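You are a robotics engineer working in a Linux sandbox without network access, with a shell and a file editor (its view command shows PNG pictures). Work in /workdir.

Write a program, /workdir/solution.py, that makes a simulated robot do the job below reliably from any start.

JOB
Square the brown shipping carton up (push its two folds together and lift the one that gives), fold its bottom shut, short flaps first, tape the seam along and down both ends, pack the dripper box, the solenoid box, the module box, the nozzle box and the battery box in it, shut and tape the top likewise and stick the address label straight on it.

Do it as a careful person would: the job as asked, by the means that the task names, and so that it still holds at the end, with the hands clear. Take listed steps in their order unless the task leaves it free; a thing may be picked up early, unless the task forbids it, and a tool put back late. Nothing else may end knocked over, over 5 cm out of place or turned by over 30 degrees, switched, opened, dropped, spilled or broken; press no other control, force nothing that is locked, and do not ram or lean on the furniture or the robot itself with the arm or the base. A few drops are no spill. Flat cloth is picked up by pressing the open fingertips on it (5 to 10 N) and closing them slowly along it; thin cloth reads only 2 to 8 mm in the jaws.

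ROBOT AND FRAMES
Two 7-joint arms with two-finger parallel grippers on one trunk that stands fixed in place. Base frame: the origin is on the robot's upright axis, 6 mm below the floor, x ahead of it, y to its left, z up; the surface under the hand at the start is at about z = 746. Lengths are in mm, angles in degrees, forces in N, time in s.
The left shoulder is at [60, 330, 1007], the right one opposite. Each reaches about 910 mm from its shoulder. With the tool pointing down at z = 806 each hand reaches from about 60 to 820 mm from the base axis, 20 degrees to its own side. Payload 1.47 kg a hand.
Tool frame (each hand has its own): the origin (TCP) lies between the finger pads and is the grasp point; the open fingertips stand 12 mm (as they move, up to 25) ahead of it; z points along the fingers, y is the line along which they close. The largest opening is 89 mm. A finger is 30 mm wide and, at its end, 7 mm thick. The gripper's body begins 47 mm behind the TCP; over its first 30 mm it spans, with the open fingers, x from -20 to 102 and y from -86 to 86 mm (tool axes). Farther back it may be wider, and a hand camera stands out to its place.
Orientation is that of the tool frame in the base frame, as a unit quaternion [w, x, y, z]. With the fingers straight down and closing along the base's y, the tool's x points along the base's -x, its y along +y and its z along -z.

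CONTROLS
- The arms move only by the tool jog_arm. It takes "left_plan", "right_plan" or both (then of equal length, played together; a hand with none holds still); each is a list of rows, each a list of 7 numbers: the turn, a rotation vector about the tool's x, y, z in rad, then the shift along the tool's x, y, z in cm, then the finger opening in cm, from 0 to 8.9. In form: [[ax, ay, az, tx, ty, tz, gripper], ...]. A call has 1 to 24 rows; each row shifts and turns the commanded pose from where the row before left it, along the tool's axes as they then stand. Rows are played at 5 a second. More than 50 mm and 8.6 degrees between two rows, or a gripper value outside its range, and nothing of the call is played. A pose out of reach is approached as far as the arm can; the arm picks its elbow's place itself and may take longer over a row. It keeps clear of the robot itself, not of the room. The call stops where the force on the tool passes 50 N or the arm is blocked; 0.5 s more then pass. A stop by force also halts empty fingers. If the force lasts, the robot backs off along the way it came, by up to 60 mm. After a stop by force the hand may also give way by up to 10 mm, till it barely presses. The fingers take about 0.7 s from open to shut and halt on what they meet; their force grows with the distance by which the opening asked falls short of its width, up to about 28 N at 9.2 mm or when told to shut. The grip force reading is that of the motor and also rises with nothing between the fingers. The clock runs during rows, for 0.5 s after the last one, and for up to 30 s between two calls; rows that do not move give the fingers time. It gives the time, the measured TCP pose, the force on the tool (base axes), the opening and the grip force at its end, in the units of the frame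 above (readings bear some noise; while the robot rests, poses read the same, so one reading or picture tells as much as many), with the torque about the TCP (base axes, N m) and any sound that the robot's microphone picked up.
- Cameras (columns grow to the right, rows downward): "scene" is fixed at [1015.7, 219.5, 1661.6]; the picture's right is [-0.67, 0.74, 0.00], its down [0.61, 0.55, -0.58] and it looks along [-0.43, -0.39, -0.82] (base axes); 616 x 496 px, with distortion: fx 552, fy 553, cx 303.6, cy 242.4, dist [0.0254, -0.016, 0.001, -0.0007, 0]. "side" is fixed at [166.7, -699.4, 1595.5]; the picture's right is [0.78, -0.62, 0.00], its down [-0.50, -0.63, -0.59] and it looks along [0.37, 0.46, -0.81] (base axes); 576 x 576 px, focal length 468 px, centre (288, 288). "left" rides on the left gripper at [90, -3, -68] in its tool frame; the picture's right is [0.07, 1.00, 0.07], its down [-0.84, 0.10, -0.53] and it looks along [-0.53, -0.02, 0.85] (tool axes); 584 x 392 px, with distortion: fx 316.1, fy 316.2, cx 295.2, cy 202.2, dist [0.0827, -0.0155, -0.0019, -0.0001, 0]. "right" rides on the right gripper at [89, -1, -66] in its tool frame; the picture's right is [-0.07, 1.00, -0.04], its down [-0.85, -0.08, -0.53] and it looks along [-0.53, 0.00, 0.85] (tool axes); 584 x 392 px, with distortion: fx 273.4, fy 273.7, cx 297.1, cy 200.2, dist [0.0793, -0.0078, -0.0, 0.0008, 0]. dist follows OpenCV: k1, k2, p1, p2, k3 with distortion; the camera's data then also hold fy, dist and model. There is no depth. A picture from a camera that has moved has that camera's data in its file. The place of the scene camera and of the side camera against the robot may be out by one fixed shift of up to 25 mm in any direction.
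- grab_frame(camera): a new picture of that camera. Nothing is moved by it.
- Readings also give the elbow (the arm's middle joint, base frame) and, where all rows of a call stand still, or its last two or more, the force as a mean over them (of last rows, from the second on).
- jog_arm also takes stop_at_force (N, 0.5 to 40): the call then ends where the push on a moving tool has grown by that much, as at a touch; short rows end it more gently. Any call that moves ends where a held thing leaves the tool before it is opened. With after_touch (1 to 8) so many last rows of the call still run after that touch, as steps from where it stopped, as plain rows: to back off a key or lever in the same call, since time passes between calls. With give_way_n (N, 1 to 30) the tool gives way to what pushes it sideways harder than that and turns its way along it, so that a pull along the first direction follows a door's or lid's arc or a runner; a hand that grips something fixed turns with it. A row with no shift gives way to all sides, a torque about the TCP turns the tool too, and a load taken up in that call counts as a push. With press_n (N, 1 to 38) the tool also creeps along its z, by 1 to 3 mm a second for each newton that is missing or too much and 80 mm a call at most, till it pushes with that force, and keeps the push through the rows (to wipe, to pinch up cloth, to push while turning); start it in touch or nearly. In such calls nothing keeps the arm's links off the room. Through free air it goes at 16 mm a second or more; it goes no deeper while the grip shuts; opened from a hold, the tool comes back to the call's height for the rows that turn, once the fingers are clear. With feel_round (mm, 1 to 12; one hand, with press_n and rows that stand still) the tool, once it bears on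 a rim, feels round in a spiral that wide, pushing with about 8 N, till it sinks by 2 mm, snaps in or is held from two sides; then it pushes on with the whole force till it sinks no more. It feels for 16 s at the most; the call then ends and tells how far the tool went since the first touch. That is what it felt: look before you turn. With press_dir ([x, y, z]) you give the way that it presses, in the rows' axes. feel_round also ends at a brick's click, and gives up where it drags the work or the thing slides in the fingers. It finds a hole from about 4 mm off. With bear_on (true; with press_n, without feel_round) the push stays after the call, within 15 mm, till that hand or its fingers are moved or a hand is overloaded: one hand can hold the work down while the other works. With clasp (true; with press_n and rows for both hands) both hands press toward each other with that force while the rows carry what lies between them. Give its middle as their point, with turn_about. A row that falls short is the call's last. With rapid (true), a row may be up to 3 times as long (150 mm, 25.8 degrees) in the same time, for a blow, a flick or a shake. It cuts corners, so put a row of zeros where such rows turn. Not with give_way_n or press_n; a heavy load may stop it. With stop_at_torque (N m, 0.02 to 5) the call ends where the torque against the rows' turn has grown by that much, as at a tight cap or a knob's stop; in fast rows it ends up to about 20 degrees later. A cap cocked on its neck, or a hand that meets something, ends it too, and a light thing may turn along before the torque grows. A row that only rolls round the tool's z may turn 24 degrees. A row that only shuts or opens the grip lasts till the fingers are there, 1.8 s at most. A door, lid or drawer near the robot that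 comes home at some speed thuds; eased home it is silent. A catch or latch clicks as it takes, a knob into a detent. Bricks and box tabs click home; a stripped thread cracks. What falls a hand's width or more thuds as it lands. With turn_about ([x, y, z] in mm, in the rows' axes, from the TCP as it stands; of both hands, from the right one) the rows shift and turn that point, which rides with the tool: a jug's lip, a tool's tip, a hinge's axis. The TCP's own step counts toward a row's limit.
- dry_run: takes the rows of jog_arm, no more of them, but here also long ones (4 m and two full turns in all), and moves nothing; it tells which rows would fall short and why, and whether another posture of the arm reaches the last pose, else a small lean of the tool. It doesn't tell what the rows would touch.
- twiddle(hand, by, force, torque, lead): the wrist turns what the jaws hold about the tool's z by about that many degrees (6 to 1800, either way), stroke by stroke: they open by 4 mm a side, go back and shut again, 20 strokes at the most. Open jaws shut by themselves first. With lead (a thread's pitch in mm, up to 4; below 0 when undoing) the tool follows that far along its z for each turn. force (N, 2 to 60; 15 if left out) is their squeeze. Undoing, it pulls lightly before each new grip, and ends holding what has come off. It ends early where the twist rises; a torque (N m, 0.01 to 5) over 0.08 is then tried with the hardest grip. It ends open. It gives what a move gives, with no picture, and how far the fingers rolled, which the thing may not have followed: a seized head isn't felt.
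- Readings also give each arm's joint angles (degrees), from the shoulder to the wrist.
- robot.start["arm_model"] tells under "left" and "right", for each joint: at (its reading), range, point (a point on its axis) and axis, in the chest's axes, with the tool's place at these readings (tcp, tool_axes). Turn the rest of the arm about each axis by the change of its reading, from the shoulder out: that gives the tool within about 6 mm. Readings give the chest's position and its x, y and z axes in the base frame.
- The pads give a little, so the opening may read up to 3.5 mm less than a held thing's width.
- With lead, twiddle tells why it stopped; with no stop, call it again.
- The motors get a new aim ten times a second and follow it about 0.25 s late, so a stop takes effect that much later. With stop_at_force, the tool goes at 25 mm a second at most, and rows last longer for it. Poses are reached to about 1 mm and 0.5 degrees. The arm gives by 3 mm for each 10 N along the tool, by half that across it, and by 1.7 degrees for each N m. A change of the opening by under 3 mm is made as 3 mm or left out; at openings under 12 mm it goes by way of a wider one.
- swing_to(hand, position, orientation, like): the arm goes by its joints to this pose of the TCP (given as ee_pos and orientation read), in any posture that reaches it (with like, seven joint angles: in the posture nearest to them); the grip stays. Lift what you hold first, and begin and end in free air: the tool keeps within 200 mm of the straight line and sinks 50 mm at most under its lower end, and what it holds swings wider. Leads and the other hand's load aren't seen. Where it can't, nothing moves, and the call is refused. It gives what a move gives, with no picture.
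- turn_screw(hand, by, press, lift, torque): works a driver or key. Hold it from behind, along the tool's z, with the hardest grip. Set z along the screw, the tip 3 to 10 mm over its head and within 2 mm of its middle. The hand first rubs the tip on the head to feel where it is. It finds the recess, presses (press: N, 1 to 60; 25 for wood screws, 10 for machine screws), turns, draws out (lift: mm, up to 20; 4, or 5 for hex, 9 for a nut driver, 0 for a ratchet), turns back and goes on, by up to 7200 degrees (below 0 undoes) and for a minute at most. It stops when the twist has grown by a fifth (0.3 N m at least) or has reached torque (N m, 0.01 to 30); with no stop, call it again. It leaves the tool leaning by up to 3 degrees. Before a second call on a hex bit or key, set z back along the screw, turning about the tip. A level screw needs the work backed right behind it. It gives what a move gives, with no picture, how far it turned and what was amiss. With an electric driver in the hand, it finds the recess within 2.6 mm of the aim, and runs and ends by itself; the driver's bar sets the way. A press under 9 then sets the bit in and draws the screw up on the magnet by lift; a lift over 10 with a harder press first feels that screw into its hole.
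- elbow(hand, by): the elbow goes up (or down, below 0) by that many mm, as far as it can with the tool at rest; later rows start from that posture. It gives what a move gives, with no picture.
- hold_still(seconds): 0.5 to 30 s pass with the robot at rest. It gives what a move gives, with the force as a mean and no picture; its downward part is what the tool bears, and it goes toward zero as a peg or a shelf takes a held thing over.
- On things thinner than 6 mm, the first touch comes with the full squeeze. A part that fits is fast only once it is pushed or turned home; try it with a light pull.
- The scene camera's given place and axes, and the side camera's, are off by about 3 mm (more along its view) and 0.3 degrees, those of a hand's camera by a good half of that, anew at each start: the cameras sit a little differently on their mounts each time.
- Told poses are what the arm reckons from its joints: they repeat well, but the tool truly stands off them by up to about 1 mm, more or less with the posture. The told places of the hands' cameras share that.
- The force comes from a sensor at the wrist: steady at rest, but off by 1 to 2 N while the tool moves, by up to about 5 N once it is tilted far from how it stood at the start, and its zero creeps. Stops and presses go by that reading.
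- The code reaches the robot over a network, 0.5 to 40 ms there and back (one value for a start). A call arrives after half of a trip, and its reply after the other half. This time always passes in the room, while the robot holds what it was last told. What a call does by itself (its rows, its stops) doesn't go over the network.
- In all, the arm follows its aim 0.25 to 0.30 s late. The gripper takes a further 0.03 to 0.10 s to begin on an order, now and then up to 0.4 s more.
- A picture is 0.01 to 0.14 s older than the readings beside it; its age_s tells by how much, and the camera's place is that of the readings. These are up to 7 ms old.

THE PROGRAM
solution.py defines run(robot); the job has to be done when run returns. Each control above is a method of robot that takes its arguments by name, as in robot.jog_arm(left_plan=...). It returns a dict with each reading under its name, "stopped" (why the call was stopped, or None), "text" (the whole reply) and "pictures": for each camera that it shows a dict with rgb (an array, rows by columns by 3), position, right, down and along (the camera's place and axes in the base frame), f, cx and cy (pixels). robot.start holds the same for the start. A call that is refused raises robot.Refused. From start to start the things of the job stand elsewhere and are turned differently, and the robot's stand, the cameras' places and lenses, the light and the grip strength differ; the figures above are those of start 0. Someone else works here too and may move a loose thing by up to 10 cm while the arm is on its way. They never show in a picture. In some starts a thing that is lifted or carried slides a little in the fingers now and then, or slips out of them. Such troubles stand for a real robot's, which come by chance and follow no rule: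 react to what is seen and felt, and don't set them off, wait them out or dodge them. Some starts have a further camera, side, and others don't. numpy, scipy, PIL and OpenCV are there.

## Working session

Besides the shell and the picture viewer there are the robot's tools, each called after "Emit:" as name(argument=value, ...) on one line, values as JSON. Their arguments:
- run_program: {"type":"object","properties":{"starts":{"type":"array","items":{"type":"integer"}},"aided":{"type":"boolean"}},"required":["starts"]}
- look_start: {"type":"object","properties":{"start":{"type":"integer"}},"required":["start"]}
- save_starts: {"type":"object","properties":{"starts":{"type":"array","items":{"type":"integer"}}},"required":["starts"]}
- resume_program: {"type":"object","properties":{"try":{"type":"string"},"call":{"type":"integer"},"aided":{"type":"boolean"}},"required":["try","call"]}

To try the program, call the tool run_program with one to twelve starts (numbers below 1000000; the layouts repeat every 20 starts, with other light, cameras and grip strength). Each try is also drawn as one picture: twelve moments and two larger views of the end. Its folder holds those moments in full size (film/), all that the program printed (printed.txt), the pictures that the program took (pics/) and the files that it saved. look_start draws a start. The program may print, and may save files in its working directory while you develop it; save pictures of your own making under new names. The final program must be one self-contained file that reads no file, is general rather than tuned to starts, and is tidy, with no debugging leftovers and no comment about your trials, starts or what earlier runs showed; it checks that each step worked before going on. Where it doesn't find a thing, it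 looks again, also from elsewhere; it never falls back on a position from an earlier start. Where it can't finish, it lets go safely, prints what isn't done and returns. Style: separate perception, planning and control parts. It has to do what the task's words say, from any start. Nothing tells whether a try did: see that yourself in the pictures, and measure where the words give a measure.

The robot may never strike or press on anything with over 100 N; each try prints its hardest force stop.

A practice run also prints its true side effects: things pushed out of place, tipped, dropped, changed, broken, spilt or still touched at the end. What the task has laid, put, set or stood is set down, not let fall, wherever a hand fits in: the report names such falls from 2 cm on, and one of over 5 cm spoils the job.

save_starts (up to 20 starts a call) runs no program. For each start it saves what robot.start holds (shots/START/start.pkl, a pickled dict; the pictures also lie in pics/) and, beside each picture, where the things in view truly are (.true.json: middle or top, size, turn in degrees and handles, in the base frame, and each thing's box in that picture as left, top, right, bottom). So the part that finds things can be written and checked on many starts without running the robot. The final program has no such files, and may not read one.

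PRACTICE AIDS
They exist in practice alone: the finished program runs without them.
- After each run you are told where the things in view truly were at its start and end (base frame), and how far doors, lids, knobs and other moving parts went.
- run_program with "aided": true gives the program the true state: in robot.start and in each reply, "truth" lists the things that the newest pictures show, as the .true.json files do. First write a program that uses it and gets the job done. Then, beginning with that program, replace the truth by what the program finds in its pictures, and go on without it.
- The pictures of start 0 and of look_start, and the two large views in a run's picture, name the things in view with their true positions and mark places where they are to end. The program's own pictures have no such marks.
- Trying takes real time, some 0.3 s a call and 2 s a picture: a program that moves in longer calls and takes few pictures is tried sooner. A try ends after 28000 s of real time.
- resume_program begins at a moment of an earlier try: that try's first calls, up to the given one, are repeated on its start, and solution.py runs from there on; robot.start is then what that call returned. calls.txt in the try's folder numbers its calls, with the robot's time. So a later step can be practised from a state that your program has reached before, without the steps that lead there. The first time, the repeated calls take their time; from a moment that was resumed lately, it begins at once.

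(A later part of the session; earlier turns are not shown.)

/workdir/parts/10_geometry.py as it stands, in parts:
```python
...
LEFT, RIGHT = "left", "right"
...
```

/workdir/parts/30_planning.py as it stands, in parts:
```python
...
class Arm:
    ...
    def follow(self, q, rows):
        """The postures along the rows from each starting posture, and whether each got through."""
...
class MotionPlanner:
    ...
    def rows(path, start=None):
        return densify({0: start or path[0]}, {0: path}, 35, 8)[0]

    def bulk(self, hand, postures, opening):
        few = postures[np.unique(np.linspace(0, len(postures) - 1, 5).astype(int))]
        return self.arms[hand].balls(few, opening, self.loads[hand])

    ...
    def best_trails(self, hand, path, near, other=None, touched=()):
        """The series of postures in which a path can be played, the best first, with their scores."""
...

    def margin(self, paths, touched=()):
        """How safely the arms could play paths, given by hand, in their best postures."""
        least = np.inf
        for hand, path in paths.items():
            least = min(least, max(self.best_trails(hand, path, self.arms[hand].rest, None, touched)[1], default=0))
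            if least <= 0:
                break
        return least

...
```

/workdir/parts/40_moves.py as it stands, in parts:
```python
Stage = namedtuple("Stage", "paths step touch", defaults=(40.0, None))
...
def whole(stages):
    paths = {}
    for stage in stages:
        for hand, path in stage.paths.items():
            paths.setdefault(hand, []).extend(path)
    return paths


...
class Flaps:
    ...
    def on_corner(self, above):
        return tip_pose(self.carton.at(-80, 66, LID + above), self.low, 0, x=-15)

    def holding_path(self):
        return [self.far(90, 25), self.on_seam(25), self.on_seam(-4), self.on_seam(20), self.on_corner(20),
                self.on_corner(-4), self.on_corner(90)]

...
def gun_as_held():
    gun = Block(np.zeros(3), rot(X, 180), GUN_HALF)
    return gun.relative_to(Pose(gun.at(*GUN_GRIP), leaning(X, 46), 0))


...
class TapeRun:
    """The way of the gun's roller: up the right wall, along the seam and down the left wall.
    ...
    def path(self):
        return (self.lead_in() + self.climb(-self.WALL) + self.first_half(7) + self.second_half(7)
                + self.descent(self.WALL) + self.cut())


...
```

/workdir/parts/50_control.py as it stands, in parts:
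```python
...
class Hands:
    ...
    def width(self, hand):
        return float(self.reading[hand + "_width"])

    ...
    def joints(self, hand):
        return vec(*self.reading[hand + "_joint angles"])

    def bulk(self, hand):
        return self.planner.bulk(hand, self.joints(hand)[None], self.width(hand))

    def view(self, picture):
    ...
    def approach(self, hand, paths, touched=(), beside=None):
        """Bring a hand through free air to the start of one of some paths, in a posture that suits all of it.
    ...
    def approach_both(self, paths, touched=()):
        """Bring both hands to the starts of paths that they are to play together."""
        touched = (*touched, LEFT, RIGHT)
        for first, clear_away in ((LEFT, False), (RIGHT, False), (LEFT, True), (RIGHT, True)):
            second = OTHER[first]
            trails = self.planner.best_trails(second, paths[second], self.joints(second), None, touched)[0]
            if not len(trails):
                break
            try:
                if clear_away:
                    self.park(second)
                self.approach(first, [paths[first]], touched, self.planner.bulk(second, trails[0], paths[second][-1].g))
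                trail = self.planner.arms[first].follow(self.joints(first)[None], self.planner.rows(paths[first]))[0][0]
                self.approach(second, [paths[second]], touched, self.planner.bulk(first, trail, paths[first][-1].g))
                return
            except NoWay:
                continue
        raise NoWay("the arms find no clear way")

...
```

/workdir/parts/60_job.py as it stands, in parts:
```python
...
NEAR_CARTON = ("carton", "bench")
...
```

```bash
cd /workdir && cat parts/60_job.py; cat parts_dev/dev.py parts_dev/main.py
```

```text
# ======================================================================================
# THE JOB
# ======================================================================================

NEAR_CARTON = ("carton", "bench")
BENCH_UNDER_SHOULDERS = 267     # a first guess, good to some cm; the height is then felt
WALL_GAP = 70                   # from the bench's left end to the wall


class Job:
    """The steps of the job, and what is known about the things on the bench."""

    def __init__(self, hands):
        self.hands, self.planner, self.obstacles = hands, hands.planner, hands.planner.obstacles
        self.level = self.bench = self.carton = self.label = None
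        self.packed, self.done = {}, []

    def steps(self):
        return [("survey the bench", self.survey), ("square the carton", self.square),
                ("stand the carton up", self.stand_up), ("fold the bottom shut", partial(self.fold, 120, 3)),
                ("tape the bottom", self.tape), ("turn the carton over", self.turn_over),
                *[(f"pack the {name} box", partial(self.pack, name)) for name in BOX_SIZES],
                ("fold the top shut", partial(self.fold, 104, 9)), ("tape the top", self.tape),
                ("stick the label on", self.stick_label)]

    def things(self, *left_out):
        """The blocks of what stands on the bench."""
        return [block for name, block in self.obstacles.items() if name not in ("bench", "mast", *left_out)]

    def note_carton(self, carton, shut=False):
        height = carton.centre[2] - self.level
        width, top = (STANDING, SIDE + 2) if abs(height - LYING) < 10 else (SIDE + 4, LID if shut else STANDING)
        self.carton = carton
        self.obstacles["carton"] = spanning((-END - 4, END + 4), (-width, width), (-height, top), carton.centre, carton.R)

    # ---- finding things ----

    def note_scene(self, views, level):
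        bench = find_bench(views, level)
        self.level, self.bench, self.label = level, bench, find_label(views, bench)
        gun = find_gun(views, level)
        found = {"carton": find_flat_carton(views, level), "gun": gun, "leaflet": find_leaflet(views, bench),
                 "feeder": self.label and feeder_under(self.label),
                 **{name: find_box(views, name, level, [gun] if gun else []) for name in BOX_SIZES}}
        self.obstacles.update({name: block for name, block in found.items() if block})
        self.obstacles["bench"] = bench._replace(half=bench.half + (10, 300, 0))
        self.obstacles["back"] = spanning((bench.half[0], 3000), (-3000, 3000), (0, 3000), bench.centre, bench.R)
        return [name for name, block in found.items() if not block]

    def feel_level(self, views):
        """The height of the bench, by a touch on a bare spot of it."""
        hands = self.hands
        for spot in free_spots(self.bench, self.things(), vec(500, -100, 0), 45)[:60:4]:
            hand, patch = LEFT if spot[1] > 0 else RIGHT, Block(spot, np.eye(3), vec(30, 30, 0)).points(6)
            if share(views, "wood", patch) < 0.97:
                continue
            poses = [tip_pose(spot, R) for R in upright_turns(hands.aim[hand])]
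            try:
                pose = poses[hands.approach(hand, [[shifted(pose, Z * 120), pose] for pose in poses], ("bench",))]
            except NoWay:
                continue
            hands.move({hand: shifted(pose, Z * 50)})
            touched = hands.move({hand: shifted(pose, -Z * 50)}, step=5, touch=3)
            level = hands.pose(hand).p[2] - tip_reach(0)
            hands.shift(hand, Z * 120)
            if touched:
                return level
        raise Failed("the height of the bench cannot be felt")

    def survey(self):
        hands, level = self.hands, self.planner.arms[LEFT].shoulder[2] - BENCH_UNDER_SHOULDERS
        views = [hands.view(hands.robot.start["pictures"][hand]) for hand in OTHER]
        end = bench_edge(views, level, np.arange(56, 125.), np.arange(250, 1000, 4.))
        self.obstacles.update(wall=spanning((end.distance + WALL_GAP, 3000), (-3000, 3000), (0, 3000), R=rot(Z, end.yaw)),
                              bench=spanning((0, 3000), (-3000, 3000), (0, level + 110)),
                              back=spanning((620, 3000), (-3000, 3000), (0, level + 300)))
        for hand, x, y in ((RIGHT, 510, -530), (RIGHT, 480, -180), (LEFT, 470, 190)):
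            views.append(hands.look_at(hand, vec(x, y, level), 470, [X * 0.15 - Z]))
        self.note_scene(views, level)
        level = self.feel_level(views)
        missing = self.note_scene(views, level)
        for hand, x, y in ((LEFT, 370, 170), (LEFT, 600, 100), (RIGHT, 600, -350), (RIGHT, 400, -600), (LEFT, 480, 320)):
            if missing:
                views.append(hands.look_at(hand, vec(x, y, level), 430, [X * (x - 370) / 600 - Z]))
                missing = self.note_scene(views, level)
        if set(missing) - {"leaflet"}:
            raise Failed("not to be seen: " + ", ".join(missing))

    def work_place(self):
        """Where to stand the carton, so that both arms can do all that is to come."""
        touched, rated = (*NEAR_CARTON, *BOX_SIZES), []
        for carton in standing_places(self.bench, self.things("carton"))[:14]:
            margin = 18
            for paths in work_paths(carton, self.level):
                margin = min(margin, self.planner.margin(paths, (*touched, "gun"))) if margin > 0 else 0
            if margin > 0:
                margin = min(margin, self.planner.safest(tipping_variants(self.carton, carton, self.level, 90), NEAR_CARTON)[0])
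            rated.append((margin, carton))
            if margin >= 14:
                break
        margin, carton = max(rated, key=lambda pair: pair[0], default=(0, None))
        if margin <= 0:
            raise Failed("there is no place where both arms can work on the carton")
        return carton

    # ---- erecting and turning the carton ----

    def square(self):
        hands, flat, slide = self.hands, self.obstacles["carton"], 130
        flips = [{LEFT: left, RIGHT: right} for left in (1, -1) for right in (1, -1)]
        stages = self.planner.safest((squaring_stages(flat, slide, flip) for flip in flips), list(self.obstacles))[1]
        hands.approach_both(whole(stages), list(self.obstacles))
        if hands.play(*stages[:2]):
            raise Failed("a finger has met something beside the fold")
        hands.play(*stages[2:-1])
        hands.wait(14)
        hands.play(stages[-1])
        self.note_carton(carton_at(flat.at(slide + END - flat.half[0], 0, 0), self.level + LYING, flat.yaw))
        self.locate_carton(LEFT, "tube")

    def tip(self, goal, turn):
        hands, u = self.hands, self.carton.R[:, 0]
        stages = self.planner.safest(tipping_variants(self.carton, goal, self.level, turn), NEAR_CARTON)[1]
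        reach, squeeze, carry, land, release, leave = stages
        hands.approach_both(whole(stages), NEAR_CARTON)
        hands.play(reach)
        unloaded = hands.force(RIGHT) - hands.force(LEFT)
        hands.play(squeeze)
        if (hands.force(RIGHT) - hands.force(LEFT) - unloaded) @ u < 8:
            raise Failed("the hands have no hold of the carton")
        hands.play(carry, land)
        hands.move({hand: shifted(hands.aim[hand], goal.R[:, 0] * OUTWARD[hand] * 6) for hand in OTHER}, step=3)
        hands.play(release, leave)
        self.note_carton(goal)

    def stand_up(self):
        self.tip(self.work_place(), 90)
        self.locate_carton(RIGHT, "open")

    def turn_over(self):
        lying, upright = (carton_at(self.carton.centre, self.level + height, self.carton.yaw) for height in (LYING, UPRIGHT))
        turn = max((-90, 90), key=lambda turn: min(
            18, *(self.planner.safest(tipping_variants(start, goal, self.level, turn), NEAR_CARTON)[0]
                  for start, goal in ((self.carton, lying), (lying, upright)))))
        self.tip(lying, turn)
        self.tip(upright, turn)
        self.locate_carton(LEFT, "open")
        self.hands.park(RIGHT)

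    # ---- shutting and taping ----

    def fold(self, crease_angle, crease_time):
        """Fold the upper flaps shut. The left hand is left holding them."""
        hands, flaps = self.hands, Flaps(self.carton)
        creasing, closing = flaps.creasing_stages(crease_angle), flaps.closing_stages()
        hands.approach_both(whole(creasing), NEAR_CARTON)
        hands.play(*creasing[:-1])
        hands.wait(crease_time)
        hands.play(creasing[-1])

        hands.approach_both(whole(closing + [Stage({LEFT: flaps.holding_path()})]), NEAR_CARTON)
        self.unloaded = hands.force(LEFT)
        if hands.play(*closing):
            raise Failed("the far flap is jammed")
        hands.bear(LEFT, -Z, 12, self.unloaded, 12)

        variants = [flaps.last_stages(lean) for lean in (0, -15, 15)]
        hands.play(*variants[hands.approach(RIGHT, [whole(stages)[RIGHT] for stages in variants], (*NEAR_CARTON, LEFT))])
        hands.move({LEFT: [flaps.far(90, 25), flaps.on_seam(25), flaps.on_seam(0)]}, step=15)
        hands.bear(LEFT, -Z, 13, self.unloaded, 12)
        hands.shift(RIGHT, Z * 70 + flaps.u * 40)
        self.note_carton(self.carton, shut=True)
        self.locate_carton(RIGHT, "shut")

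    def take_gun(self):
        """Pick the gun up; returns the grasp, and the gun as it lay."""
        hands = self.hands
        gun = self.locate_gun()
        grasps = gun_grasps(gun)
        grasp = grasps[hands.approach(RIGHT, [[shifted(pose, Z * 110), pose] for pose in grasps], ("gun", "bench"))]
        hands.move({RIGHT: shifted(grasp, Z * 40)})
        if hands.move({RIGHT: grasp}, step=10, touch=8):
            raise Failed("the fingers have come down on the tape gun")
        if not 12 < hands.grip(RIGHT, 0) < 32:
            raise Failed("the fingers have missed the tape gun")
        del self.obstacles["gun"]
        hands.shift(RIGHT, Z * 12, step=3)
        hands.shift(RIGHT, Z * 100, step=25)
        return opened(grasp, 0), gun

    def return_gun(self, grasp, gun):
        hands = self.hands
        hands.approach(RIGHT, [[shifted(grasp, Z * 110), grasp]], ("bench",))
        hands.move({RIGHT: shifted(grasp, Z * 25)}, step=20)
        hands.move({RIGHT: shifted(grasp, -Z * 6)}, step=5, touch=7)
        hands.grip(RIGHT, 60)
        self.planner.loads[RIGHT], self.obstacles["gun"] = None, gun
        hands.shift(RIGHT, Z * 110)

    def tape(self):
        hands, flaps = self.hands, Flaps(self.carton)
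        grasp, gun = self.take_gun()
        held = gun_as_held()
        self.planner.loads[RIGHT] = gun_balls(held)
        hands.approach(RIGHT, [TapeRun(self.carton, held).path()], (*NEAR_CARTON, LEFT))
        way = TapeRun(self.carton, self.gun_in_hand(held))
        hands.bear(LEFT, -Z, 14, self.unloaded, 12)

        hands.move({RIGHT: way.lead_in()}, step=25)
        unloaded = hands.force(RIGHT)
        hands.bear(RIGHT, way.ahead, 4.5, unloaded, 25)
        hands.move({RIGHT: way.climb(way.place(hands.aim[RIGHT])[0])}, step=6)
        hands.bear(RIGHT, -Z, 7, unloaded, 10)
        top = way.place(hands.aim[RIGHT])[1]
        hands.move({RIGHT: way.first_half(top)}, step=8)

        hands.move({LEFT: [flaps.on_seam(20), flaps.on_corner(20), flaps.on_corner(0)]}, step=18)
        hands.bear(LEFT, -Z, 14, self.unloaded, 14)
        hands.move({RIGHT: way.second_half(top)}, step=7)
        hands.bear(RIGHT, -way.ahead, 4.5, hands.force(RIGHT), 22)
        hands.move({RIGHT: way.descent(way.place(hands.aim[RIGHT])[0])}, step=6)
        hands.move({RIGHT: way.cut()}, step=20)
        hands.move({LEFT: flaps.on_corner(90)})
        self.return_gun(grasp, gun)
        self.locate_carton(LEFT, "taped")

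    # ---- packing ----

    def lift_box(self, name, grasp):
        """From above a box, grip it and lift it; returns the box in the tool's frame."""
        hands, box = self.hands, self.obstacles[name]
        hands.move({LEFT: shifted(grasp, Z * 45)})
        if hands.move({LEFT: grasp}, step=10, touch=6):
            raise Failed(f"the fingers have come down on something at the {name} box")
        held = box.relative_to(grasp)
        if abs(hands.grip(LEFT, 0) + 2 - 2 * np.abs(held.R[1]) @ held.half) > 6:
            raise Failed(f"the fingers have missed the {name} box")
        del self.obstacles[name]
        self.planner.loads[LEFT] = np.array([[*held.at(side * held.half[0] / 2, 0, 0), 34] for side in (-1, 1)])
        hands.shift(LEFT, Z * 10, step=5)
        hands.shift(LEFT, Z * 100, step=30)
        return held

    def set_box_down(self, pose):
        """Lower the held box to a pose, till it stands, and let go of it."""
        hands = self.hands
        hands.move({LEFT: opened(shifted(pose, Z * 50), 0)}, step=30)
        stood = hands.move({LEFT: opened(shifted(pose, -Z * 10), 0)}, step=10, touch=3)
        if not stood or hands.pose(LEFT).p[2] > pose.p[2] + 8:
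            raise Failed("the box does not come to stand where it should")
        hands.grip(LEFT, pose.g)
        self.planner.loads[LEFT] = None

    def pack(self, name):
        hands, packing = self.hands, Packing(self.carton, self.packed)
        box = self.locate_box(name)
        grasps = box_grasps(box, self.things(name), (25, 12, 0, -10) if name == "dripper" else (0, -10))
        grasp = grasps[hands.approach(LEFT, [[shifted(pose, Z * 110), pose] for pose in grasps], list(self.obstacles))]
        held = self.lift_box(name, grasp)
        pose = packing.setting_pose(name, held, 2 * box.half[1] + 7)
        push = packing.pushing_path(name, held.carried_by(pose)) or []
        hands.approach(LEFT, [[opened(packing.overhead(pose), 0), pose] + push], NEAR_CARTON)
        self.set_box_down(pose)
        hands.shift(LEFT, Z * 42, step=20)
        if push:
            hands.move({LEFT: [opened(hands.aim[LEFT], 0), push[0]]}, step=20)
            if hands.move({LEFT: push[1]}, step=10, touch=5):
                raise Failed(f"there is no room to push the {name} box")
            hands.move({LEFT: push[2:]}, step=10)
        hands.move({LEFT: packing.overhead(hands.aim[LEFT])})
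        self.packed[name] = Block(self.carton.at(*packing.target(name, box.half)), self.carton.R, box.half)
        self.check_packed()

    # ---- labelling ----

    def stick_label(self):
        raise Failed("not written")


import pickle, glob, time, os, sys, traceback
np.set_printoptions(precision=1, suppress=True, linewidth=200)
_Hands = Hands; MOCK = 'mock' in sys.argv[0]
def _short(n): return n.replace('brown shipping carton ', '').replace('brown shipping ', '')
def _enc(o):
    if isinstance(o, tuple) and hasattr(o, '_fields'): return ('__nt', type(o).__name__, [_enc(x) for x in o])
    if isinstance(o, dict): return {k: _enc(v) for k, v in o.items()}
    if isinstance(o, list): return [_enc(v) for v in o]
    if isinstance(o, tuple): return tuple(_enc(v) for v in o)
    if type(o).__name__ in globals() and hasattr(o, '__dict__') and not isinstance(o, type): return ('__ob', type(o).__name__, _enc(o.__dict__))
    return o
def _dec(o):
    if isinstance(o, tuple) and len(o) == 3 and isinstance(o[0], str) and o[0] == '__nt': return globals()[o[1]](*[_dec(x) for x in o[2]])
    if isinstance(o, tuple) and len(o) == 3 and isinstance(o[0], str) and o[0] == '__ob':
        x = object.__new__(globals()[o[1]]); x.__dict__.update(_dec(o[2])); return x
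    if isinstance(o, dict): return {k: _dec(v) for k, v in o.items()}
    if isinstance(o, list): return [_dec(v) for v in o]
    if isinstance(o, tuple): return tuple(_dec(v) for v in o)
    return o
class Hands(_Hands):
    verbose = False
    def __init__(s, robot):
        s.T = {}; s.n = 0; s.S = {}; s.seen = []; s.t0 = time.time(); s.robot = robot; s.reading = robot.start; s.job = None; s.jobstate = None
        s.trace = open('trace.txt', 'w'); s.stf = open('st2.pkl', 'wb')
        if robot.start.get('clock', 1) == 0 and 'arm_model' in robot.start:
            _Hands.__init__(s, robot); s.start0 = {k: robot.start[k] for k in ('arm_model', 'chest position')}
        else:
            name, n = RESUME; rec = None
            while rec is None:
                f = open(f'/workdir/runs/{name}/st2.pkl', 'rb'); parent = pickle.load(f)
                try:
                    while True:
                        x = pickle.load(f)
                        if x[0] == n: rec = x[1]
                except EOFError: pass
                if rec is None: name = parent[0]
            s.n = n; s.aim, s.T, s.S, s.start0, ob, lo, s.reading, s.jobstate = _dec(rec)
            s.planner = MotionPlanner(s.start0); s.planner.obstacles = ob; s.planner.loads = lo
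        pickle.dump(RESUME, s.stf)
        s.note(robot.start)
    def save(s):
        js = None if s.job is None else {k: v for k, v in s.job.__dict__.items() if k not in ('hands', 'planner', 'obstacles', 'views')}
        pickle.dump((s.n, _enc((s.aim, s.T, s.S, s.start0, s.planner.obstacles, s.planner.loads, {k: v for k, v in s.reading.items() if k not in ('pictures', 'truth', 'text', 'arm_model')}, js))), s.stf); s.stf.flush()
    def note(s, r):
        for t in r.get('truth', []): s.T[_short(t['name'])] = t
        s.seen = [_short(t['name']) for t in r.get('truth', [])]
    def call(s, control, **a):
        s.save()
        try: r = _Hands.call(s, control, **a)
        except s.robot.Refused as e:
            s.n += 1; print(f'#{s.n} REFUSED', control, str(e)[:200]); raise
        s.n += 1; s.note(r)
        if control == 'grab_frame':
            tag = [f.name for f in traceback.extract_stack() if f.filename.endswith('solution.py')]
            if not MOCK: pickle.dump((r['pictures'][a['camera']], _enc({h: s.pose(h) for h in OTHER}), r.get('truth'), np.packbits(s.view(r['pictures'][a['camera']]).free > .5), tag), open(f"p{s.n:04d}_{a['camera']}.pkl", 'wb'))
            print(f'#{s.n} pic', a['camera'], file=s.trace, flush=True)
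        elif 'left_ee_pos' in r:
            extra = {k: v for k, v in r.items() if not (k.startswith(('left_', 'right_', 'chest', 'stopped in')) or 'joints allow' in k or 'so far' in k or k in ('text', 'clock', 'truth', 'pictures', 'arm_model')) and v is not None}
            if 'as much as was asked' in str(extra.get('stopped')): extra['stopped'] = 'touch'
            hs = [h for h in OTHER if h + '_plan' in a or a.get('hand') == h]
            print(f"#{s.n} t{r['clock']:.0f} {control[:5]} {sys._getframe(2).f_code.co_name}", s.state(hs), extra or '', file=s.trace, flush=True)
            if extra and extra != {'stopped': 'touch'} and control != 'hold_still' and not all('mean' in k for k in extra): print(f'#{s.n}', str(extra)[:250])
            if control == 'swing_to':
                e = np.abs(s.joints(a['hand']) - a['like']).max()
                if e > 4: print(f'#{s.n} swing posture off by {e:.0f}')
        return r
    def state(s, hs):
        return ' '.join(f"| {h[0]} {s.pose(h).p} e{s.pose(h).p - s.aim[h].p} a{angle_between(s.pose(h).R, s.aim[h].R):.0f} F{s.force(h)} w{s.width(h)}" for h in hs)
    def say(s, tag, *hs): print(f'#{s.n} {tag}', s.state(hs))
    def ct(s, tag='', only=''):
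        c = s.T.get('carton', {})
        print(f'#{s.n} {tag}  carton', c.get('centre'), c.get('yaw'), c.get('tilt'), ' '.join(f"{''.join(w[0] for w in n.split())}={s.T[n]['now']:.0f}" for n in sorted(s.seen) if 'now' in s.T[n] and (abs(s.T[n]['now']) > 1.5) and n not in ('back wall',)))
    def cframe(s):
        s.look('scene'); s.look('side')
        l, r, f = [vec(*s.T[n]['centre']) for n in ('left wall', 'right wall', 'carton')]
        c = (l + r) / 2; u = unit(r - l); n = unit(c - f - u * ((c - f) @ u)); s.ct()
        return c, u, n
def run(robot):
    b = Hands(robot)
    try: main(b)
    except Exception: print(traceback.format_exc()[-900:])
    b.save(); print(f'#{b.n} end, real {time.time() - b.t0:.0f}s cpu {time.process_time():.0f}s')
def handgap(b):
    (c,r),(d,s)=b.bulk(LEFT),b.bulk(RIGHT)
    return round((np.linalg.norm(c[0][:,None]-d[0],axis=-1)-r[:,None]-s).min())
def why(P,hand,path,touched=(),other=None,top=2):
    arm=P.arms[hand]; st=arm.postures(path[0],np.zeros(7)); rows=P.rows(path)
    if not len(st): print('why: first pose unreachable',path[0].p); return
    sc,tr=P.rate(hand,st,rows,other,touched)
    for i in np.argsort(-sc)[:top]:
        q=tr[i]; c,r=arm.balls(q,rows[-1].g,P.loads[hand]); o={}
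        for n,bl in P.obstacles.items():
            k=7 if n in touched else None; g=bl.distance(c[:,:k])-r[:k]
            if g.min()<15: o[n]=(round(g.min()),)+tuple(int(x) for x in np.unravel_index(g.argmin(),g.shape))
        if other is not None:
            g=np.linalg.norm(c[:,:,None,None]-other[0],axis=-1)-r[:,None,None]-other[1]
            if OTHER[hand] in touched: g[:,7:,:,7:]=999
            o['other']=(round(g.min()),)+tuple(int(x) for x in np.unravel_index(g.argmin(),g.shape))
        sl=np.minimum(q-arm.limits[:,0],arm.limits[:,1]-q); err=np.linalg.norm(arm.forward(q)[0]-[x.p for x in rows],axis=1)
        print('why',hand,round(sc[i]),q[0].round(),'self',round(arm.self_clearance(c,r).min()),o,'slack',round(sl.min()),'J',sl.min(0).argmin()+1,'jump',round(np.abs(np.diff(q,axis=0)).max(initial=0)),'bend',round(q[:,3].min()),'lost',int((err>3).argmax()),'/',len(rows))
_ap=_Hands.approach
def _approach(s,hand,paths,touched=(),beside=None):
    try: return _ap(s,hand,paths,touched,beside)
    except NoWay as e:
        print(f'#{s.n} NOWAY',hand,sys._getframe(1).f_code.co_name,sys._getframe(2).f_code.co_name,len(paths),'now',s.joints(hand).round(),s.planner.clearance(hand,s.joints(hand),s.width(hand),s.bulk(OTHER[hand])).round())
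        if paths: why(s.planner,hand,paths[0],touched,beside or s.bulk(OTHER[hand]),1)
        raise
Hands.approach=_approach
_ab=_Hands.approach_both
def _approach_both(s,paths,touched=()):
    try: return _ab(s,paths,touched)
    except NoWay:
        for h in paths: why(s.planner,h,paths[h],touched,None,1)
        raise
Hands.approach_both=_approach_both
def start_job(b):
    j = Job(b)
    if b.jobstate: j.__dict__.update(b.jobstate)
    b.job = j; return j
def main(b):
    j = start_job(b)
    for name, step in j.steps():
        if name in j.done: continue
        step(); j.done.append(name); print(f"== #{b.n} t{b.reading['clock']:.0f} cpu{time.process_time():.0f} {name}")
        if UNTIL and UNTIL in name: break
```

```bash
cd /workdir && cat parts_dev/aided.py parts_dev/mockjob.py mock.py mkscenes.py lib.py m p
```

```text
_Job = Job
class Job(_Job):
    def tb(s, n, half=None):
        t = s.hands.T[n]; return Block(vec(*t['centre']), rot(Z, t['yaw']), vec(*t['size']) / 2 if half is None else half)
    def locate_carton(s, hand, state):
        b = s.hands; top = s.obstacles['carton'].at(0, 0, s.obstacles['carton'].half[2])
        out = s.carton.R[:, 0] * OUTWARD[hand]
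        b.look_at(hand, top, 300, [X * .15 - out * .25 - Z, X * .3 - out * .4 - Z]); b.ct(state)
        if MOCK: return
        f = vec(*b.T['carton']['centre']); yaw = s.carton.yaw + wrap(b.T['carton']['yaw'] - s.carton.yaw, 180)
        if state != 'tube': n = heading(yaw + 90); f = f + n * 91 * np.sign((s.carton.centre - f) @ n)
        c = carton_at(f, s.carton.centre[2], yaw); print('   off', (c.centre - s.carton.centre) @ c.R, round(yaw - s.carton.yaw, 1), 'carton' in b.seen, 'z', f[2] - s.level)
        s.note_carton(c, state in ('shut', 'taped'))
    def truegun(s):
        g = s.tb('red tape gun', GUN_HALF); return g._replace(R=g.R @ rot(X, 180))
    def locate_gun(s):
        s.hands.look_at(RIGHT, s.obstacles['gun'].centre, 340, [X * .2 - Z]); s.obstacles['gun'] = s.truegun(); return s.obstacles['gun']
    def gun_in_hand(s, held):
        b = s.hands; b.look(RIGHT); g = held.carried_by(b.pose(RIGHT)); print('gun in hand off', (vec(*b.T['red tape gun']['centre']) - g.centre) @ g.R, 'red tape gun' in b.seen); return held
    def locate_box(s, name):
        p = s.obstacles[name].centre; d = unit(at_height(p - s.planner.arms[LEFT].shoulder, 0))
        s.hands.look_at(LEFT, p, 320, [-Z, d * .4 - Z]); s.obstacles[name] = s.tb(name + ' box'); return s.obstacles[name]
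    def check_packed(s):
        b = s.hands; s.locate_carton(LEFT, 'open')
        for n in s.packed: print('  ', n, (vec(*b.T[n + ' box']['centre']) - s.packed[n].centre) @ s.carton.R, round(wrap(b.T[n + ' box']['yaw'] - s.carton.yaw, 180)), end='')
        print()
import json
_AJob = Job
class Job(_AJob):
    def survey(s):
        k = int(sys.argv[1]); ob, s.level, s.bench, s.label = _dec(pickle.load(open(f'/workdir/scenes/{k}.pkl', 'rb'))); s.obstacles.update(ob)
        for hand, x, y in ((RIGHT, 510, -530), (RIGHT, 480, -180), (LEFT, 470, 190)): s.hands.look_at(hand, vec(x, y, s.level), 470, [X * 0.15 - Z])
    def work_place(s):
        c = _AJob.work_place(s); print('place', c.centre, round(c.yaw)); return c
    def truegun(s): return s.obstacles['gun']
    def tb(s, n, half=None): return s.obstacles[n.split()[0]]
    def gun_in_hand(s, held): return held
    def check_packed(s): s.locate_carton(LEFT, 'open')
Hands.ct = lambda *a: None
Hands.bear = lambda *a: None
_g = Hands.grip
def _grip(s, hand, opening):
    _g(s, hand, opening); L = sys._getframe(1).f_locals
    return 2 * np.abs(L['held'].R[1]) @ L['held'].half if 'held' in L else 20
Hands.grip = _grip
def _force(s, hand):
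    L = sys._getframe(1).f_locals
    return L['u'] * OUTWARD[hand] * 10 if 'squeeze' in L and 'unloaded' in L else np.zeros(3)
Hands.force = _force
"""Kinematic mock of the robot: python3 mock.py [start] -- runs solution.py without physics."""
import sys, os, pickle, runpy, json, glob, numpy as np
os.makedirs('/tmp/mock', exist_ok=True)
G = runpy.run_path('/workdir/solution.py'); G = G['run'].__globals__
Rotation = G['Rotation']
class Refused(Exception): pass
class Robot:
    Refused = Refused; mock = 1
    def __init__(s, k):
        s.s0 = pickle.load(open(f'/workdir/shots/{k}/start.pkl', 'rb')); s.start = dict(s.s0)
        name, n = G['RESUME']; s.t = 0
        if name:
            rec = None
            while rec is None:
                f = open(f'/workdir/runs/{name}/st2.pkl', 'rb'); parent = pickle.load(f)
                try:
                    while True:
                        x = pickle.load(f)
                        if x[0] == n: rec = x[1]
                except EOFError: pass
                name = parent[0]
            s.start = dict(rec[6]); s.t = s.start['clock']
        else:
            s.start['truth'] = [t for f in glob.glob(f'/workdir/shots/{k}/pics/*.true.json') for t in (lambda j: j if isinstance(j, list) else j['things'])(json.load(open(f)))]
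        s.arms = G['MotionPlanner'](s.s0).arms
        s.q = {h: np.array(s.start[h + '_joint angles'], float) for h in s.arms}
        s.g = {h: s.start[h + '_width'] for h in s.arms}
        s.cmd = {}
        for h in s.arms:
            w, x, y, z = s.start[h + '_orientation']; s.cmd[h] = (np.array(s.start[h + '_ee_pos'], float), Rotation.from_quat([x, y, z, w]).as_matrix())
    def reply(s, **k):
        r = dict(clock=s.t, stopped=None)
        for h in s.arms:
            x, y, z, w = Rotation.from_matrix(s.cmd[h][1]).as_quat()
            r.update({h + '_ee_pos': s.cmd[h][0].tolist(), h + '_orientation': [w, x, y, z], h + '_wrist_force': [0, 0, 0], h + '_torque': [0, 0, 0], h + '_width': s.g[h], h + '_grip_force': 0, h + '_joint angles': s.q[h].tolist()})
        r.update(k); return r
    def jog_arm(s, **a):
        out = {}
        for h in s.arms:
            rows = a.get(h + '_plan', []); assert len(rows) <= 24
            for row in rows:
                assert np.linalg.norm(row[:3]) < .1501 and np.linalg.norm(row[3:6]) < 5.001 and 0 <= row[6] <= 8.9, row
                p, R = s.cmd[h]; s.cmd[h] = (p + R @ row[3:6] * 10, R @ Rotation.from_rotvec(row[:3]).as_matrix()); s.g[h] = row[6] * 10
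                q, ok = s.arms[h].converge(s.q[h][None], G['Pose'](*s.cmd[h], 0), 8); s.q[h] = q[0]
                if not ok[0]: out = {h + ' hand out of reach': 1}; break
        s.t += .5 + .2 * max(len(a.get(h + '_plan', [])) for h in s.arms)
        if 'stop_at_force' in a and sys._getframe(4).f_code.co_name in ('set_box_down', 'feel_level'): out['stopped'] = 'as much as was asked'
        return s.reply(**out)
    def swing_to(s, hand, position, orientation, like):
        w, x, y, z = orientation; s.cmd[hand] = (np.array(position), Rotation.from_quat([x, y, z, w]).as_matrix()); s.q[hand] = np.array(like); s.t += 3
        return s.reply()
    def hold_still(s, seconds): s.t += seconds; return s.reply()
    def grab_frame(s, camera): return {'pictures': {camera: s.s0['pictures'][camera]}}
r = Robot(int(sys.argv[1]) if len(sys.argv) > 1 else 36)
os.chdir('/tmp/mock'); G['run'](r)
from lib import *
import sys,os
RESUME=None; exec(open('parts_dev/dev.py').read().split('class Hands')[0]); os.makedirs('scenes',exist_ok=True)
for d in sorted(glob.glob('runs/'+sys.argv[1])):
    k=int(d.split('start')[1]); pv=pics(d[5:],'survey'); vs=sviews(k)+pv; T=truth(k); zt=T['dripper box']['foot_top_z'][0]
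    j=Job(Hands(NS(start=start(k)))); m=j.note_scene(vs,zt); e=bench_edge(vs,zt,np.arange(56,125.),np.arange(250,1000,4.))
    j.obstacles['wall']=spanning((e.distance+WALL_GAP,3000),(-3000,3000),(0,3000),R=rot(Z,e.yaw))
    for n in BOX_SIZES: j.obstacles[n]=tblock(T[n+' box'])
    print(k,m,j.obstacles['leaflet'].centre,round(j.obstacles['leaflet'].yaw),end='; '); pickle.dump(_enc((j.obstacles,j.level,j.bench,j.label)),open(f'scenes/{k}.pkl','wb'))
import glob, pickle
exec(''.join(open(f).read() for f in sorted(glob.glob('/workdir/parts/*.py'))))
np.set_printoptions(precision=1, suppress=True, linewidth=200)
def start(k): return pickle.load(open(f'/workdir/shots/{k}/start.pkl','rb'))
from PIL import Image
def pic(run,n,cam): 
    x=pickle.load(open(glob.glob(f'/workdir/runs/{run:03d}_*/p{n:04d}_{cam}.pkl')[0],'rb')); return View(x[0]),x[1],x[2]
def ortho(v,O,a,b,ra,rb,res=.25,grid=20):
    A=np.arange(*ra,res); B=np.arange(*rb,res)
    im=v.sample(O+A[None,:,None]*a+B[:,None,None]*b,v.rgb).copy()
    if grid:
        o=im.copy()
        for x in range(math.ceil(ra[0]/grid)*grid,int(ra[1]),grid): k=int((x-ra[0])/res); cv2.line(o,(k,0),(k,len(B)),(0,255,255),1); cv2.putText(im,str(x),(k+2,12),0,.4,(255,255,0)); cv2.putText(o,str(x),(k+2,12),0,.4,(255,255,0))
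        for x in range(math.ceil(rb[0]/grid)*grid,int(rb[1]),grid): k=int((x-rb[0])/res); cv2.line(o,(0,k),(len(A),k),(0,255,255),1); cv2.putText(im,str(x),(2,k-2),0,.4,(255,255,0)); cv2.putText(o,str(x),(2,k-2),0,.4,(255,255,0))
        im=(im*.7+o*.3).astype(np.uint8)
    return im
def show(ims,cols=3,name='a'):
    h=max(i.shape[0] for i in ims); w=max(i.shape[1] for i in ims); cols=min(cols,len(ims)); rows=-(-len(ims)//cols); W=np.zeros((h*rows,w*cols,3),np.uint8)
    for k,i in enumerate(ims): W[k//cols*h:k//cols*h+i.shape[0],k%cols*w:k%cols*w+i.shape[1]]=i if i.ndim==3 else i[...,None]
    Image.fromarray(W).save(f'/workdir/v/{name}.png')
def pics(d,tag=None):
    o=[]
    for f in sorted(glob.glob(f'/workdir/runs/{d}/p[0-9]*.pkl')):
        x=pickle.load(open(f,'rb'))
        if tag and tag not in x[4]: continue
        v=View(x[0]); v.free=np.unpackbits(x[3])[:v.free.size].reshape(v.free.shape).astype(np.float32); v.truth={t['name'].replace('brown shipping carton ','').replace('brown shipping ',''):t for t in x[2] or []}; v.poses={h:Pose(*p[2]) for h,p in x[1].items()}; v.file=f; v.tag=x[4]; o.append(v)
    return o
from types import SimpleNamespace as NS
from tr import truth as _truth
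def truth(k): return {n.replace('brown shipping carton ','').replace('brown shipping ',''):t for n,t in _truth(k).items()}
def sviews(k):
    s=start(k); h=Hands(NS(start=s)); return [h.view(s['pictures'][c]) for c in OTHER]
def tblock(t): return Block(vec(*t['centre']),rot(Z,t['yaw']),vec(*t['size'])/2)
#!/bin/bash
# m [cols] [scale] [glob] : montage of newest run's pics (non-start)
R=${RUN:-$(ls -d runs/* | sort -V | tail -1)}
python3 mont.py v/a.png ${1:-3} ${2:-1} $(ls $R/pics/*.png | grep -v '/000_' | grep -E "${3:-.}" | tail -${4:-99})
#!/bin/bash
R=${RUN:-$(ls -d runs/* | sort -V | tail -1)}
cut -c1-${1:-200} $R/printed.txt
```

```bash
cd /workdir && sed -i "s/^Rotation = G\['Rotation'\]/Rotation = G['Rotation']; G['MOCK'] = True/" mock.py && ./b "aided mockjob" && time python3 mock.py 2 2>&1 | cut -c1-260
```

```text
== #6 t7 cpu1 survey the bench
== #21 t57 cpu2 square the carton
place [ 480. -165.  867.] -80
== #37 t86 cpu4 stand the carton up
== #58 t134 cpu4 fold the bottom shut
#66 NOWAY right tape main 1 now [  68.  -51. -105.  129.  -18.   20.  -58.] 76.0
why right -86 [ -89.   83.  138.  129.  -82.   88. -146.] self 129 {'other': (-86, 32, 13, 0, 3)} slack 27 J 2 jump 30 bend 82 lost 0 / 44
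Traceback (most recent call last):
  File "/workdir/solution.py", line 1671, in run
    try: main(b)
         ~~~~^^^
  File "/workdir/solution.py", line 1715, in main
    step(); j.done.append(name); print(f"== #{b.n} t{b.reading['clock']:.0f} cpu{time.process_time():.0f} {name}")
    ~~~~^^
  File "/workdir/solution.py", line 1516, in tape
    hands.approach(RIGHT, [TapeRun(self.carton, held).path()], (*NEAR_CARTON, LEFT))
    ~~~~~~~~~~~~~~^^^^^^^^^^^^^^^^^^^^^^^^^^^^^^^^^^^^^^^^^^^^^^^^^^^^^^^^^^^^^^^^^^
  File "/workdir/solution.py", line 1694, in _approach
    try: return _ap(s,hand,paths,touched,beside)
                ~~~^^^^^^^^^^^^^^^^^^^^^^^^^^^^^
  File "/workdir/solution.py", line 1275, in approach
    raise NoWay(f"the {hand} arm finds no clear way")
<run_path>.NoWay: the right arm finds no clear way

#66 end, real 4s cpu 5s
real	0m4.734s
user	0m4.709s
sys	0m0.113s
```

```bash
cd /workdir && python3 - <<'E'
import re
p='parts/60_job.py'; s=open(p).read()
s=s.replace("""        hands.approach_both(whole(closing + [Stage({LEFT: flaps.holding_path()})]), NEAR_CARTON)
""","""        taping = self.planner.expected_bulk(RIGHT, TapeRun(self.carton, gun_as_held()).path(), hands.joints(RIGHT), NEAR_CARTON)
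        hands.approach(LEFT, [whole(closing)[LEFT] + flaps.holding_path()], (*NEAR_CARTON, RIGHT), taping)
        hands.approach(RIGHT, [whole(closing)[RIGHT]], (*NEAR_CARTON, LEFT))
""")
open(p,'w').write(s)
p='parts/30_planning.py'; s=open(p).read()
s=s.replace("np.linspace(0, len(postures) - 1, 5)","np.linspace(0, len(postures) - 1, 7)")
s=s.replace('''    def margin(self, paths''','''    def expected_bulk(self, hand, path, near, touched):
        """The room that an arm will most likely take up on a path."""
        trails = self.best_trails(hand, path, near, None, touched)[0]
        return self.bulk(hand, trails[0], path[-1].g) if len(trails) else None

    def margin(self, paths''')
open(p,'w').write(s)
p='parts/50_control.py'; s=open(p).read()
s=s.replace("""            trails = self.planner.best_trails(second, paths[second], self.joints(second), None, touched)[0]
            if not len(trails):
                break
""","""            expected = self.planner.expected_bulk(second, paths[second], self.joints(second), touched)
            if expected is None:
                break
""").replace("self.planner.bulk(second, trails[0], paths[second][-1].g))","expected)")
open(p,'w').write(s)
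E
./b "aided mockjob" && for k in 2 0 1 3; do echo "--- $k"; python3 mock.py $k 2>&1 | grep -v '^  \|^Trace' | tail -n +2 | cut -c1-260; done
```

```text
--- 2
== #21 t57 cpu2 square the carton
place [ 480. -165.  867.] -80
== #37 t86 cpu4 stand the carton up
== #59 t138 cpu4 fold the bottom shut
== #87 t201 cpu5 tape the bottom
== #116 t263 cpu8 turn the carton over
== #135 t288 cpu8 pack the dripper box
== #154 t315 cpu9 pack the solenoid box
== #173 t346 cpu9 pack the module box
== #189 t367 cpu9 pack the nozzle box
== #205 t389 cpu9 pack the battery box
== #228 t447 cpu10 fold the top shut
#236 NOWAY right tape main 1 now [  80.  -29. -115.  128.   36.   23.  -98.] 76.0
why right -1 [  66.  -67.  -55.  142.  -75.   54. -147.] self 118 {'mast': (6, 27, 2), 'other': (-1, 27, 26, 0, 6)} slack 28 J 7 jump 10 bend 94 lost 0 / 44
<run_path>.NoWay: the right arm finds no clear way

#236 end, real 10s cpu 10s
--- 0
== #21 t55 cpu1 square the carton
<run_path>.Failed: there is no place where both arms can work on the carton

#21 end, real 2s cpu 3s
--- 1
== #21 t55 cpu1 square the carton
place [ 420. -195.  872.] -75
== #34 t78 cpu4 stand the carton up
#42 NOWAY left fold main 1 now [-21. -11.  64. 111.  31.  52. -44.] 55.0
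why left -8 [-17.  31.  54.  89.  33.  62. -91.] self 112 {'other': (-8, 20, 6, 4, 19)} slack 58 J 4 jump 5 bend 89 lost 0 / 28
<run_path>.NoWay: the left arm finds no clear way

#42 end, real 4s cpu 5s
--- 3
== #23 t55 cpu2 square the carton
place [ 465. -120.  876.] -85
== #39 t84 cpu16 stand the carton up
== #62 t135 cpu17 fold the bottom shut
#71 NOWAY right tape main 1 now [ -17.   37.  -19.   88.   54.   80. -127.] 76.0
why right -1 [ -77.   85.  146.  132.  -85.  103. -133.] self 114 {'other': (-1, 27, 26, 0, 6)} slack 24 J 2 jump 19 bend 55 lost 0 / 44
<run_path>.NoWay: the right arm finds no clear way

#71 end, real 17s cpu 17s
```

```bash
cd /workdir && python3 - <<'E'
p='parts/60_job.py'; s=open(p).read()
s=s.replace("""        taping = self.planner.expected_bulk(RIGHT, TapeRun(self.carton, gun_as_held()).path(), hands.joints(RIGHT), NEAR_CARTON)
        hands.approach(LEFT, [whole(closing)[LEFT] + flaps.holding_path()], (*NEAR_CARTON, RIGHT), taping)
""","""        taping = self.planner.expected_bulk(RIGHT, TapeRun(self.carton, gun_as_held()).path(), hands.joints(RIGHT), NEAR_CARTON)
        hands.approach(LEFT, [whole(closing)[LEFT] + flaps.holding_path()], (*NEAR_CARTON, RIGHT),
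                       taping and (taping[0], taping[1] - 30))
""")
s=s.replace("""        hands.approach(RIGHT, [TapeRun(self.carton, held).path()], (*NEAR_CARTON, LEFT))
""","""        hands.approach(RIGHT, [TapeRun(self.carton, held).path()], (*NEAR_CARTON, LEFT), hands.bulk(LEFT, [flaps.on_corner(0)]))
""")
open(p,'w').write(s)
p='parts/50_control.py'; s=open(p).read()
s=s.replace("""    def bulk(self, hand):
        return self.planner.bulk(hand, self.joints(hand)[None], self.width(hand))
""",'''    def bulk(self, hand, path=None):
        """The room that an arm takes up now, or will take up on a path."""
        q = self.joints(hand)[None]
        if path is None:
            return self.planner.bulk(hand, q, self.width(hand))
        return self.planner.bulk(hand, self.planner.arms[hand].follow(q, self.planner.rows(path))[0][0], path[-1].g)
''').replace("""                trail = self.planner.arms[first].follow(self.joints(first)[None], self.planner.rows(paths[first]))[0][0]
                self.approach(second, [paths[second]], touched, self.planner.bulk(first, trail, paths[first][-1].g))
""","""                self.approach(second, [paths[second]], touched, self.bulk(first, paths[first]))
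""")
open(p,'w').write(s)
E
cat > mk <<'E'
#!/bin/bash
# mk k... : mock scenes, brief
for k in "$@"; do ( python3 mock.py $k > /tmp/mk$k.txt 2>&1 ) & [ $(jobs -r | wc -l) -ge 2 ] && wait -n; done; wait
for k in "$@"; do echo "--- $k $(grep '^place' /tmp/mk$k.txt) $(grep '^==' /tmp/mk$k.txt | tail -1)"; grep -v '^  \|^Trace\|^==\|^place\|^$\| end, real' /tmp/mk$k.txt | tail -${N:-3} | cut -c1-240; done
E
chmod +x mk
./b "aided mockjob" && ./mk 0 1 2 3 4 5 6 7 8 9
```

```text
--- 0  == #21 t55 cpu1 square the carton
<run_path>.Failed: there is no place where both arms can work on the carton
--- 1 place [ 420. -195.  872.] -75 == #232 t452 cpu14 fold the top shut
why right -35 [  38.  -57.  -45.  150.  -46.   37. -175.] self 79 {'other': (-35, 31, 14, 0, 2)} slack 0 J 7 jump 11 bend 110 lost 0 / 44
ack (most recent call last):
<run_path>.NoWay: the right arm finds no clear way
--- 2 place [ 480. -165.  867.] -80 == #251 t497 cpu10 tape the top
<run_path>.Failed: not written
--- 3 place [ 465. -120.  876.] -85 == #262 t499 cpu24 tape the top
<run_path>.Failed: not written
--- 4  == #6 t7 cpu1 survey the bench
why left 4 [   9.   72.   91.   99.  -72.   88. -166.] self 137 {} slack 6 J 7 jump 4 bend 98 lost 0 / 31
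why right -1000 [ 163.  -48. -138.   75.  -32.   69.  -60.] self 126 {} slack 0 J 1 jump 27 bend 34 lost 23 / 55
<run_path>.NoWay: the arms find no clear way
--- 5 place [ 480. -165.  867.] -80 == #93 t205 cpu6 tape the bottom
why left -22 [-11.  30.  27. 112.  54.  77. 112.] self 78 {'solenoid': (-22, 28, 15)} slack 11 J 5 jump 27 bend 104 lost 0 / 33
why right -15 [166. -59. 175.  55.  30. 131.  93.] self 95 {'leaflet': (-15, 3, 14), 'gun': (-11, 30, 15)} slack 0 J 3 jump 8 bend 55 lost 0 / 33
<run_path>.NoWay: the arms find no clear way
--- 6 place [ 480. -165.  879.] -80 == #172 t338 cpu11 pack the module box
#174 NOWAY left pack main 6 now [-14.  59.  63.  57. -45.  64. -11.] 104.0
why: first pose unreachable [810.   47.  878.3]
<run_path>.NoWay: the left arm finds no clear way
--- 7 place [ 480. -165.  880.] -80 == #167 t323 cpu13 pack the module box
#169 NOWAY left pack main 7 now [ 10.  45.  19.  57.  10.  70. -70.] 96.0
why: first pose unreachable [688.  -47.  881.6]
<run_path>.NoWay: the left arm finds no clear way
--- 8 place [ 390. -225.  879.] -80 == #84 t194 cpu10 tape the bottom
why left -4 [ 74.  27. -55. 125.  84.  96. 103.] self 71 {'mast': (12, 28, 3), 'dripper': (9, 4, 18), 'module': (14, 29, 15)} slack 2 J 5 jump 28 bend 117 lost 0 / 33
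why right 31 [  3.  49. -38.  81.  30. 131.  66.] self 98 {} slack 35 J 4 jump 9 bend 81 lost 0 / 33
<run_path>.NoWay: the arms find no clear way
--- 9 place [ 435. -225.  875.] -75 == #59 t133 cpu7 fold the bottom shut
why right -11 [  97.  -98.  -32.  128.  -84.  103. -157.] self 130 {'mast': (11, 27, 4), 'other': (-11, 30, 14, 0, 2)} slack 4 J 2 jump 29 bend 109 lost 0 / 44
ack (most recent call last):
<run_path>.NoWay: the right arm finds no clear way
```

```bash
cd /workdir; ./b "aided"
```

```text
(no output)
```

Emit:
run_program(starts=[2], aided=true)

```text
start 2: the program ran to its end; ended at 102 s after 40 calls; force stops 0; side effects: pk carton right is still touched; pk carton back is still touched; pk carton left is still touched; picture: runs/031_start2/film.png
truly, at the start (base frame, mm): brown shipping carton middle [443.0, -189.0, 732.0], turned -88.0 degrees; dripper box middle [364.0, 100.0, 750.0], turned -92.0 degrees; brown shipping carton inside top [403.0, -190.0, 824.0], turned -88.0 degrees; solenoid box middle [390.0, 282.0, 752.0], turned 84.0 degrees; module box middle [434.0, 75.0, 747.0], turned 68.0 degrees; nozzle box middle [558.0, 97.0, 745.0], turned -40.0 degrees; battery box middle [467.0, 176.0, 741.0], turned 158.0 degrees; address label middle [687.0, 145.0, 806.0], turned -102.0 degrees; brown shipping carton left bottom flap middle [354.0, -172.0, 739.0], turned to 0.0 degrees (shut 90.0, open 0.0); brown shipping carton left wall middle [442.0, -169.0, 739.0], turned to 2.0 degrees (shut 90.0, open 0.0); brown shipping carton front bottom flap middle [351.0, -193.0, 732.0], turned to 0.0 degrees (shut 90.0, open 0.0); label feeder middle [712.0, 140.0, 768.0], turned -102.0 degrees; brown shipping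 carton left top flap middle [529.0, -165.0, 739.0], turned to 0.0 degrees (shut 90.0, open 0.0); brown shipping carton front top flap middle [534.0, -185.0, 732.0], turned to 0.0 degrees (shut 90.0, open 0.0); brown shipping carton back bottom flap middle [359.0, -372.0, 742.0], turned to 0.0 degrees (shut 90.0, open 0.0); brown shipping carton back wall middle [450.0, -369.0, 742.0], turned to 178.0 degrees (shut 90.0, open 0.0)
truly, at the end (base frame, mm): dripper box middle [364.0, 100.0, 750.0], turned -92.0 degrees; brown shipping carton inside top [408.0, -116.0, 826.0], turned -91.0 degrees; solenoid box middle [390.0, 282.0, 752.0], turned 84.0 degrees; module box middle [434.0, 75.0, 747.0], turned 68.0 degrees; nozzle box middle [558.0, 97.0, 745.0], turned -40.0 degrees; battery box middle [467.0, 176.0, 741.0], turned 158.0 degrees; address label middle [687.0, 145.0, 806.0], turned -102.0 degrees; brown shipping carton left wall middle [448.0, -87.0, 778.0], turned to 26.5 degrees (shut 90.0, open 0.0); brown shipping carton right wall middle [445.0, -309.0, 779.0], turned to 26.5 degrees (shut 90.0, open 0.0); brown shipping carton left bottom flap middle [360.0, -86.0, 778.0], turned to 0.1 degrees (shut 90.0, open 0.0); brown shipping carton left top flap middle [535.0, -88.0, 778.0], turned to 0.1 degrees (shut 90.0, open 0.0); brown shipping carton back wall middle [445.0, -278.0, 822.0], turned to 153.5 degrees (shut 90.0, open 0.0); brown shipping carton front bottom flap middle [356.0, -117.0, 735.0], turned to 0.1 degrees (shut 90.0, open 0.0); brown shipping carton right top flap middle [532.0, -310.0, 779.0], turned to 0.0 degrees (shut 90.0, open 0.0); brown shipping carton front top flap middle [538.0, -119.0, 734.0], turned to 0.0 degrees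 (shut 90.0, open 0.0); brown shipping carton right bottom flap middle [357.0, -308.0, 779.0], turned to 0.0 degrees (shut 90.0, open 0.0)
truly, parts that move: brown shipping carton left bottom flap turns from 90 (shut) to 0 (open) degrees: 0 at the start, 0 to 0.1 on the way, 0.1 at the end; brown shipping carton left wall turns from 90 (shut) to 0 (open) degrees: 2 at the start, 2 to 123.9 on the way, 26.5 at the end; brown shipping carton front bottom flap turns from 90 (shut) to 0 (open) degrees: 0 at the start, 0 to 0.2 on the way, 0.1 at the end; brown shipping carton left top flap turns from 90 (shut) to 0 (open) degrees: 0 at the start, 0 to 0.1 on the way, 0.1 at the end; brown shipping carton front top flap turns from 90 (shut) to 0 (open) degrees: 0 at the start, 0 to 0.1 on the way, 0 at the end; brown shipping carton back bottom flap turns from 90 (shut) to 0 (open) degrees: 0 at the start, 0 to 0 on the way, 0 at the end; brown shipping carton back wall turns from 90 (shut) to 0 (open) degrees: 178 at the start, 56.1 to 178 on the way, 153.5 at the end; brown shipping carton right wall turns from 90 (shut) to 0 (open) degrees: 2 at the start, 2 to 123.9 on the way, 26.5 at the end
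== #11 t25 cpu11 survey the bench
#12 swing posture off by 5
#31 tube  carton [446.0, -265.0, 732.0] -87.0 0 rw=66
   off [-53.7   1.4   0. ] 0.3 False z 1.8733329231273501
== #31 t85 cpu12 square the carton
#34 swing posture off by 6
Traceback (most recent call last):
  File "solution.py", line 1682, in run
    try: main(b)
         ~~~~^^^
  File "solution.py", line 1726, in main
    step(); j.done.append(name); print(f"== #{b.n} t{b.reading['clock']:.0f} cpu{time.process_time():.0f} {name}")
    ~~~~^^
  File "solution.py", line 1456, in stand_up
    self.tip(self.work_place(), 90)
    ~~~~~~~~^^^^^^^^^^^^^^^^^^^^^^^
  File "solution.py", line 1449, in tip
    raise Failed("the hands have no hold of the carton")
<run_path>.Failed: the hands have no hold of the carton

#40 end, real 100s cpu 14s
```

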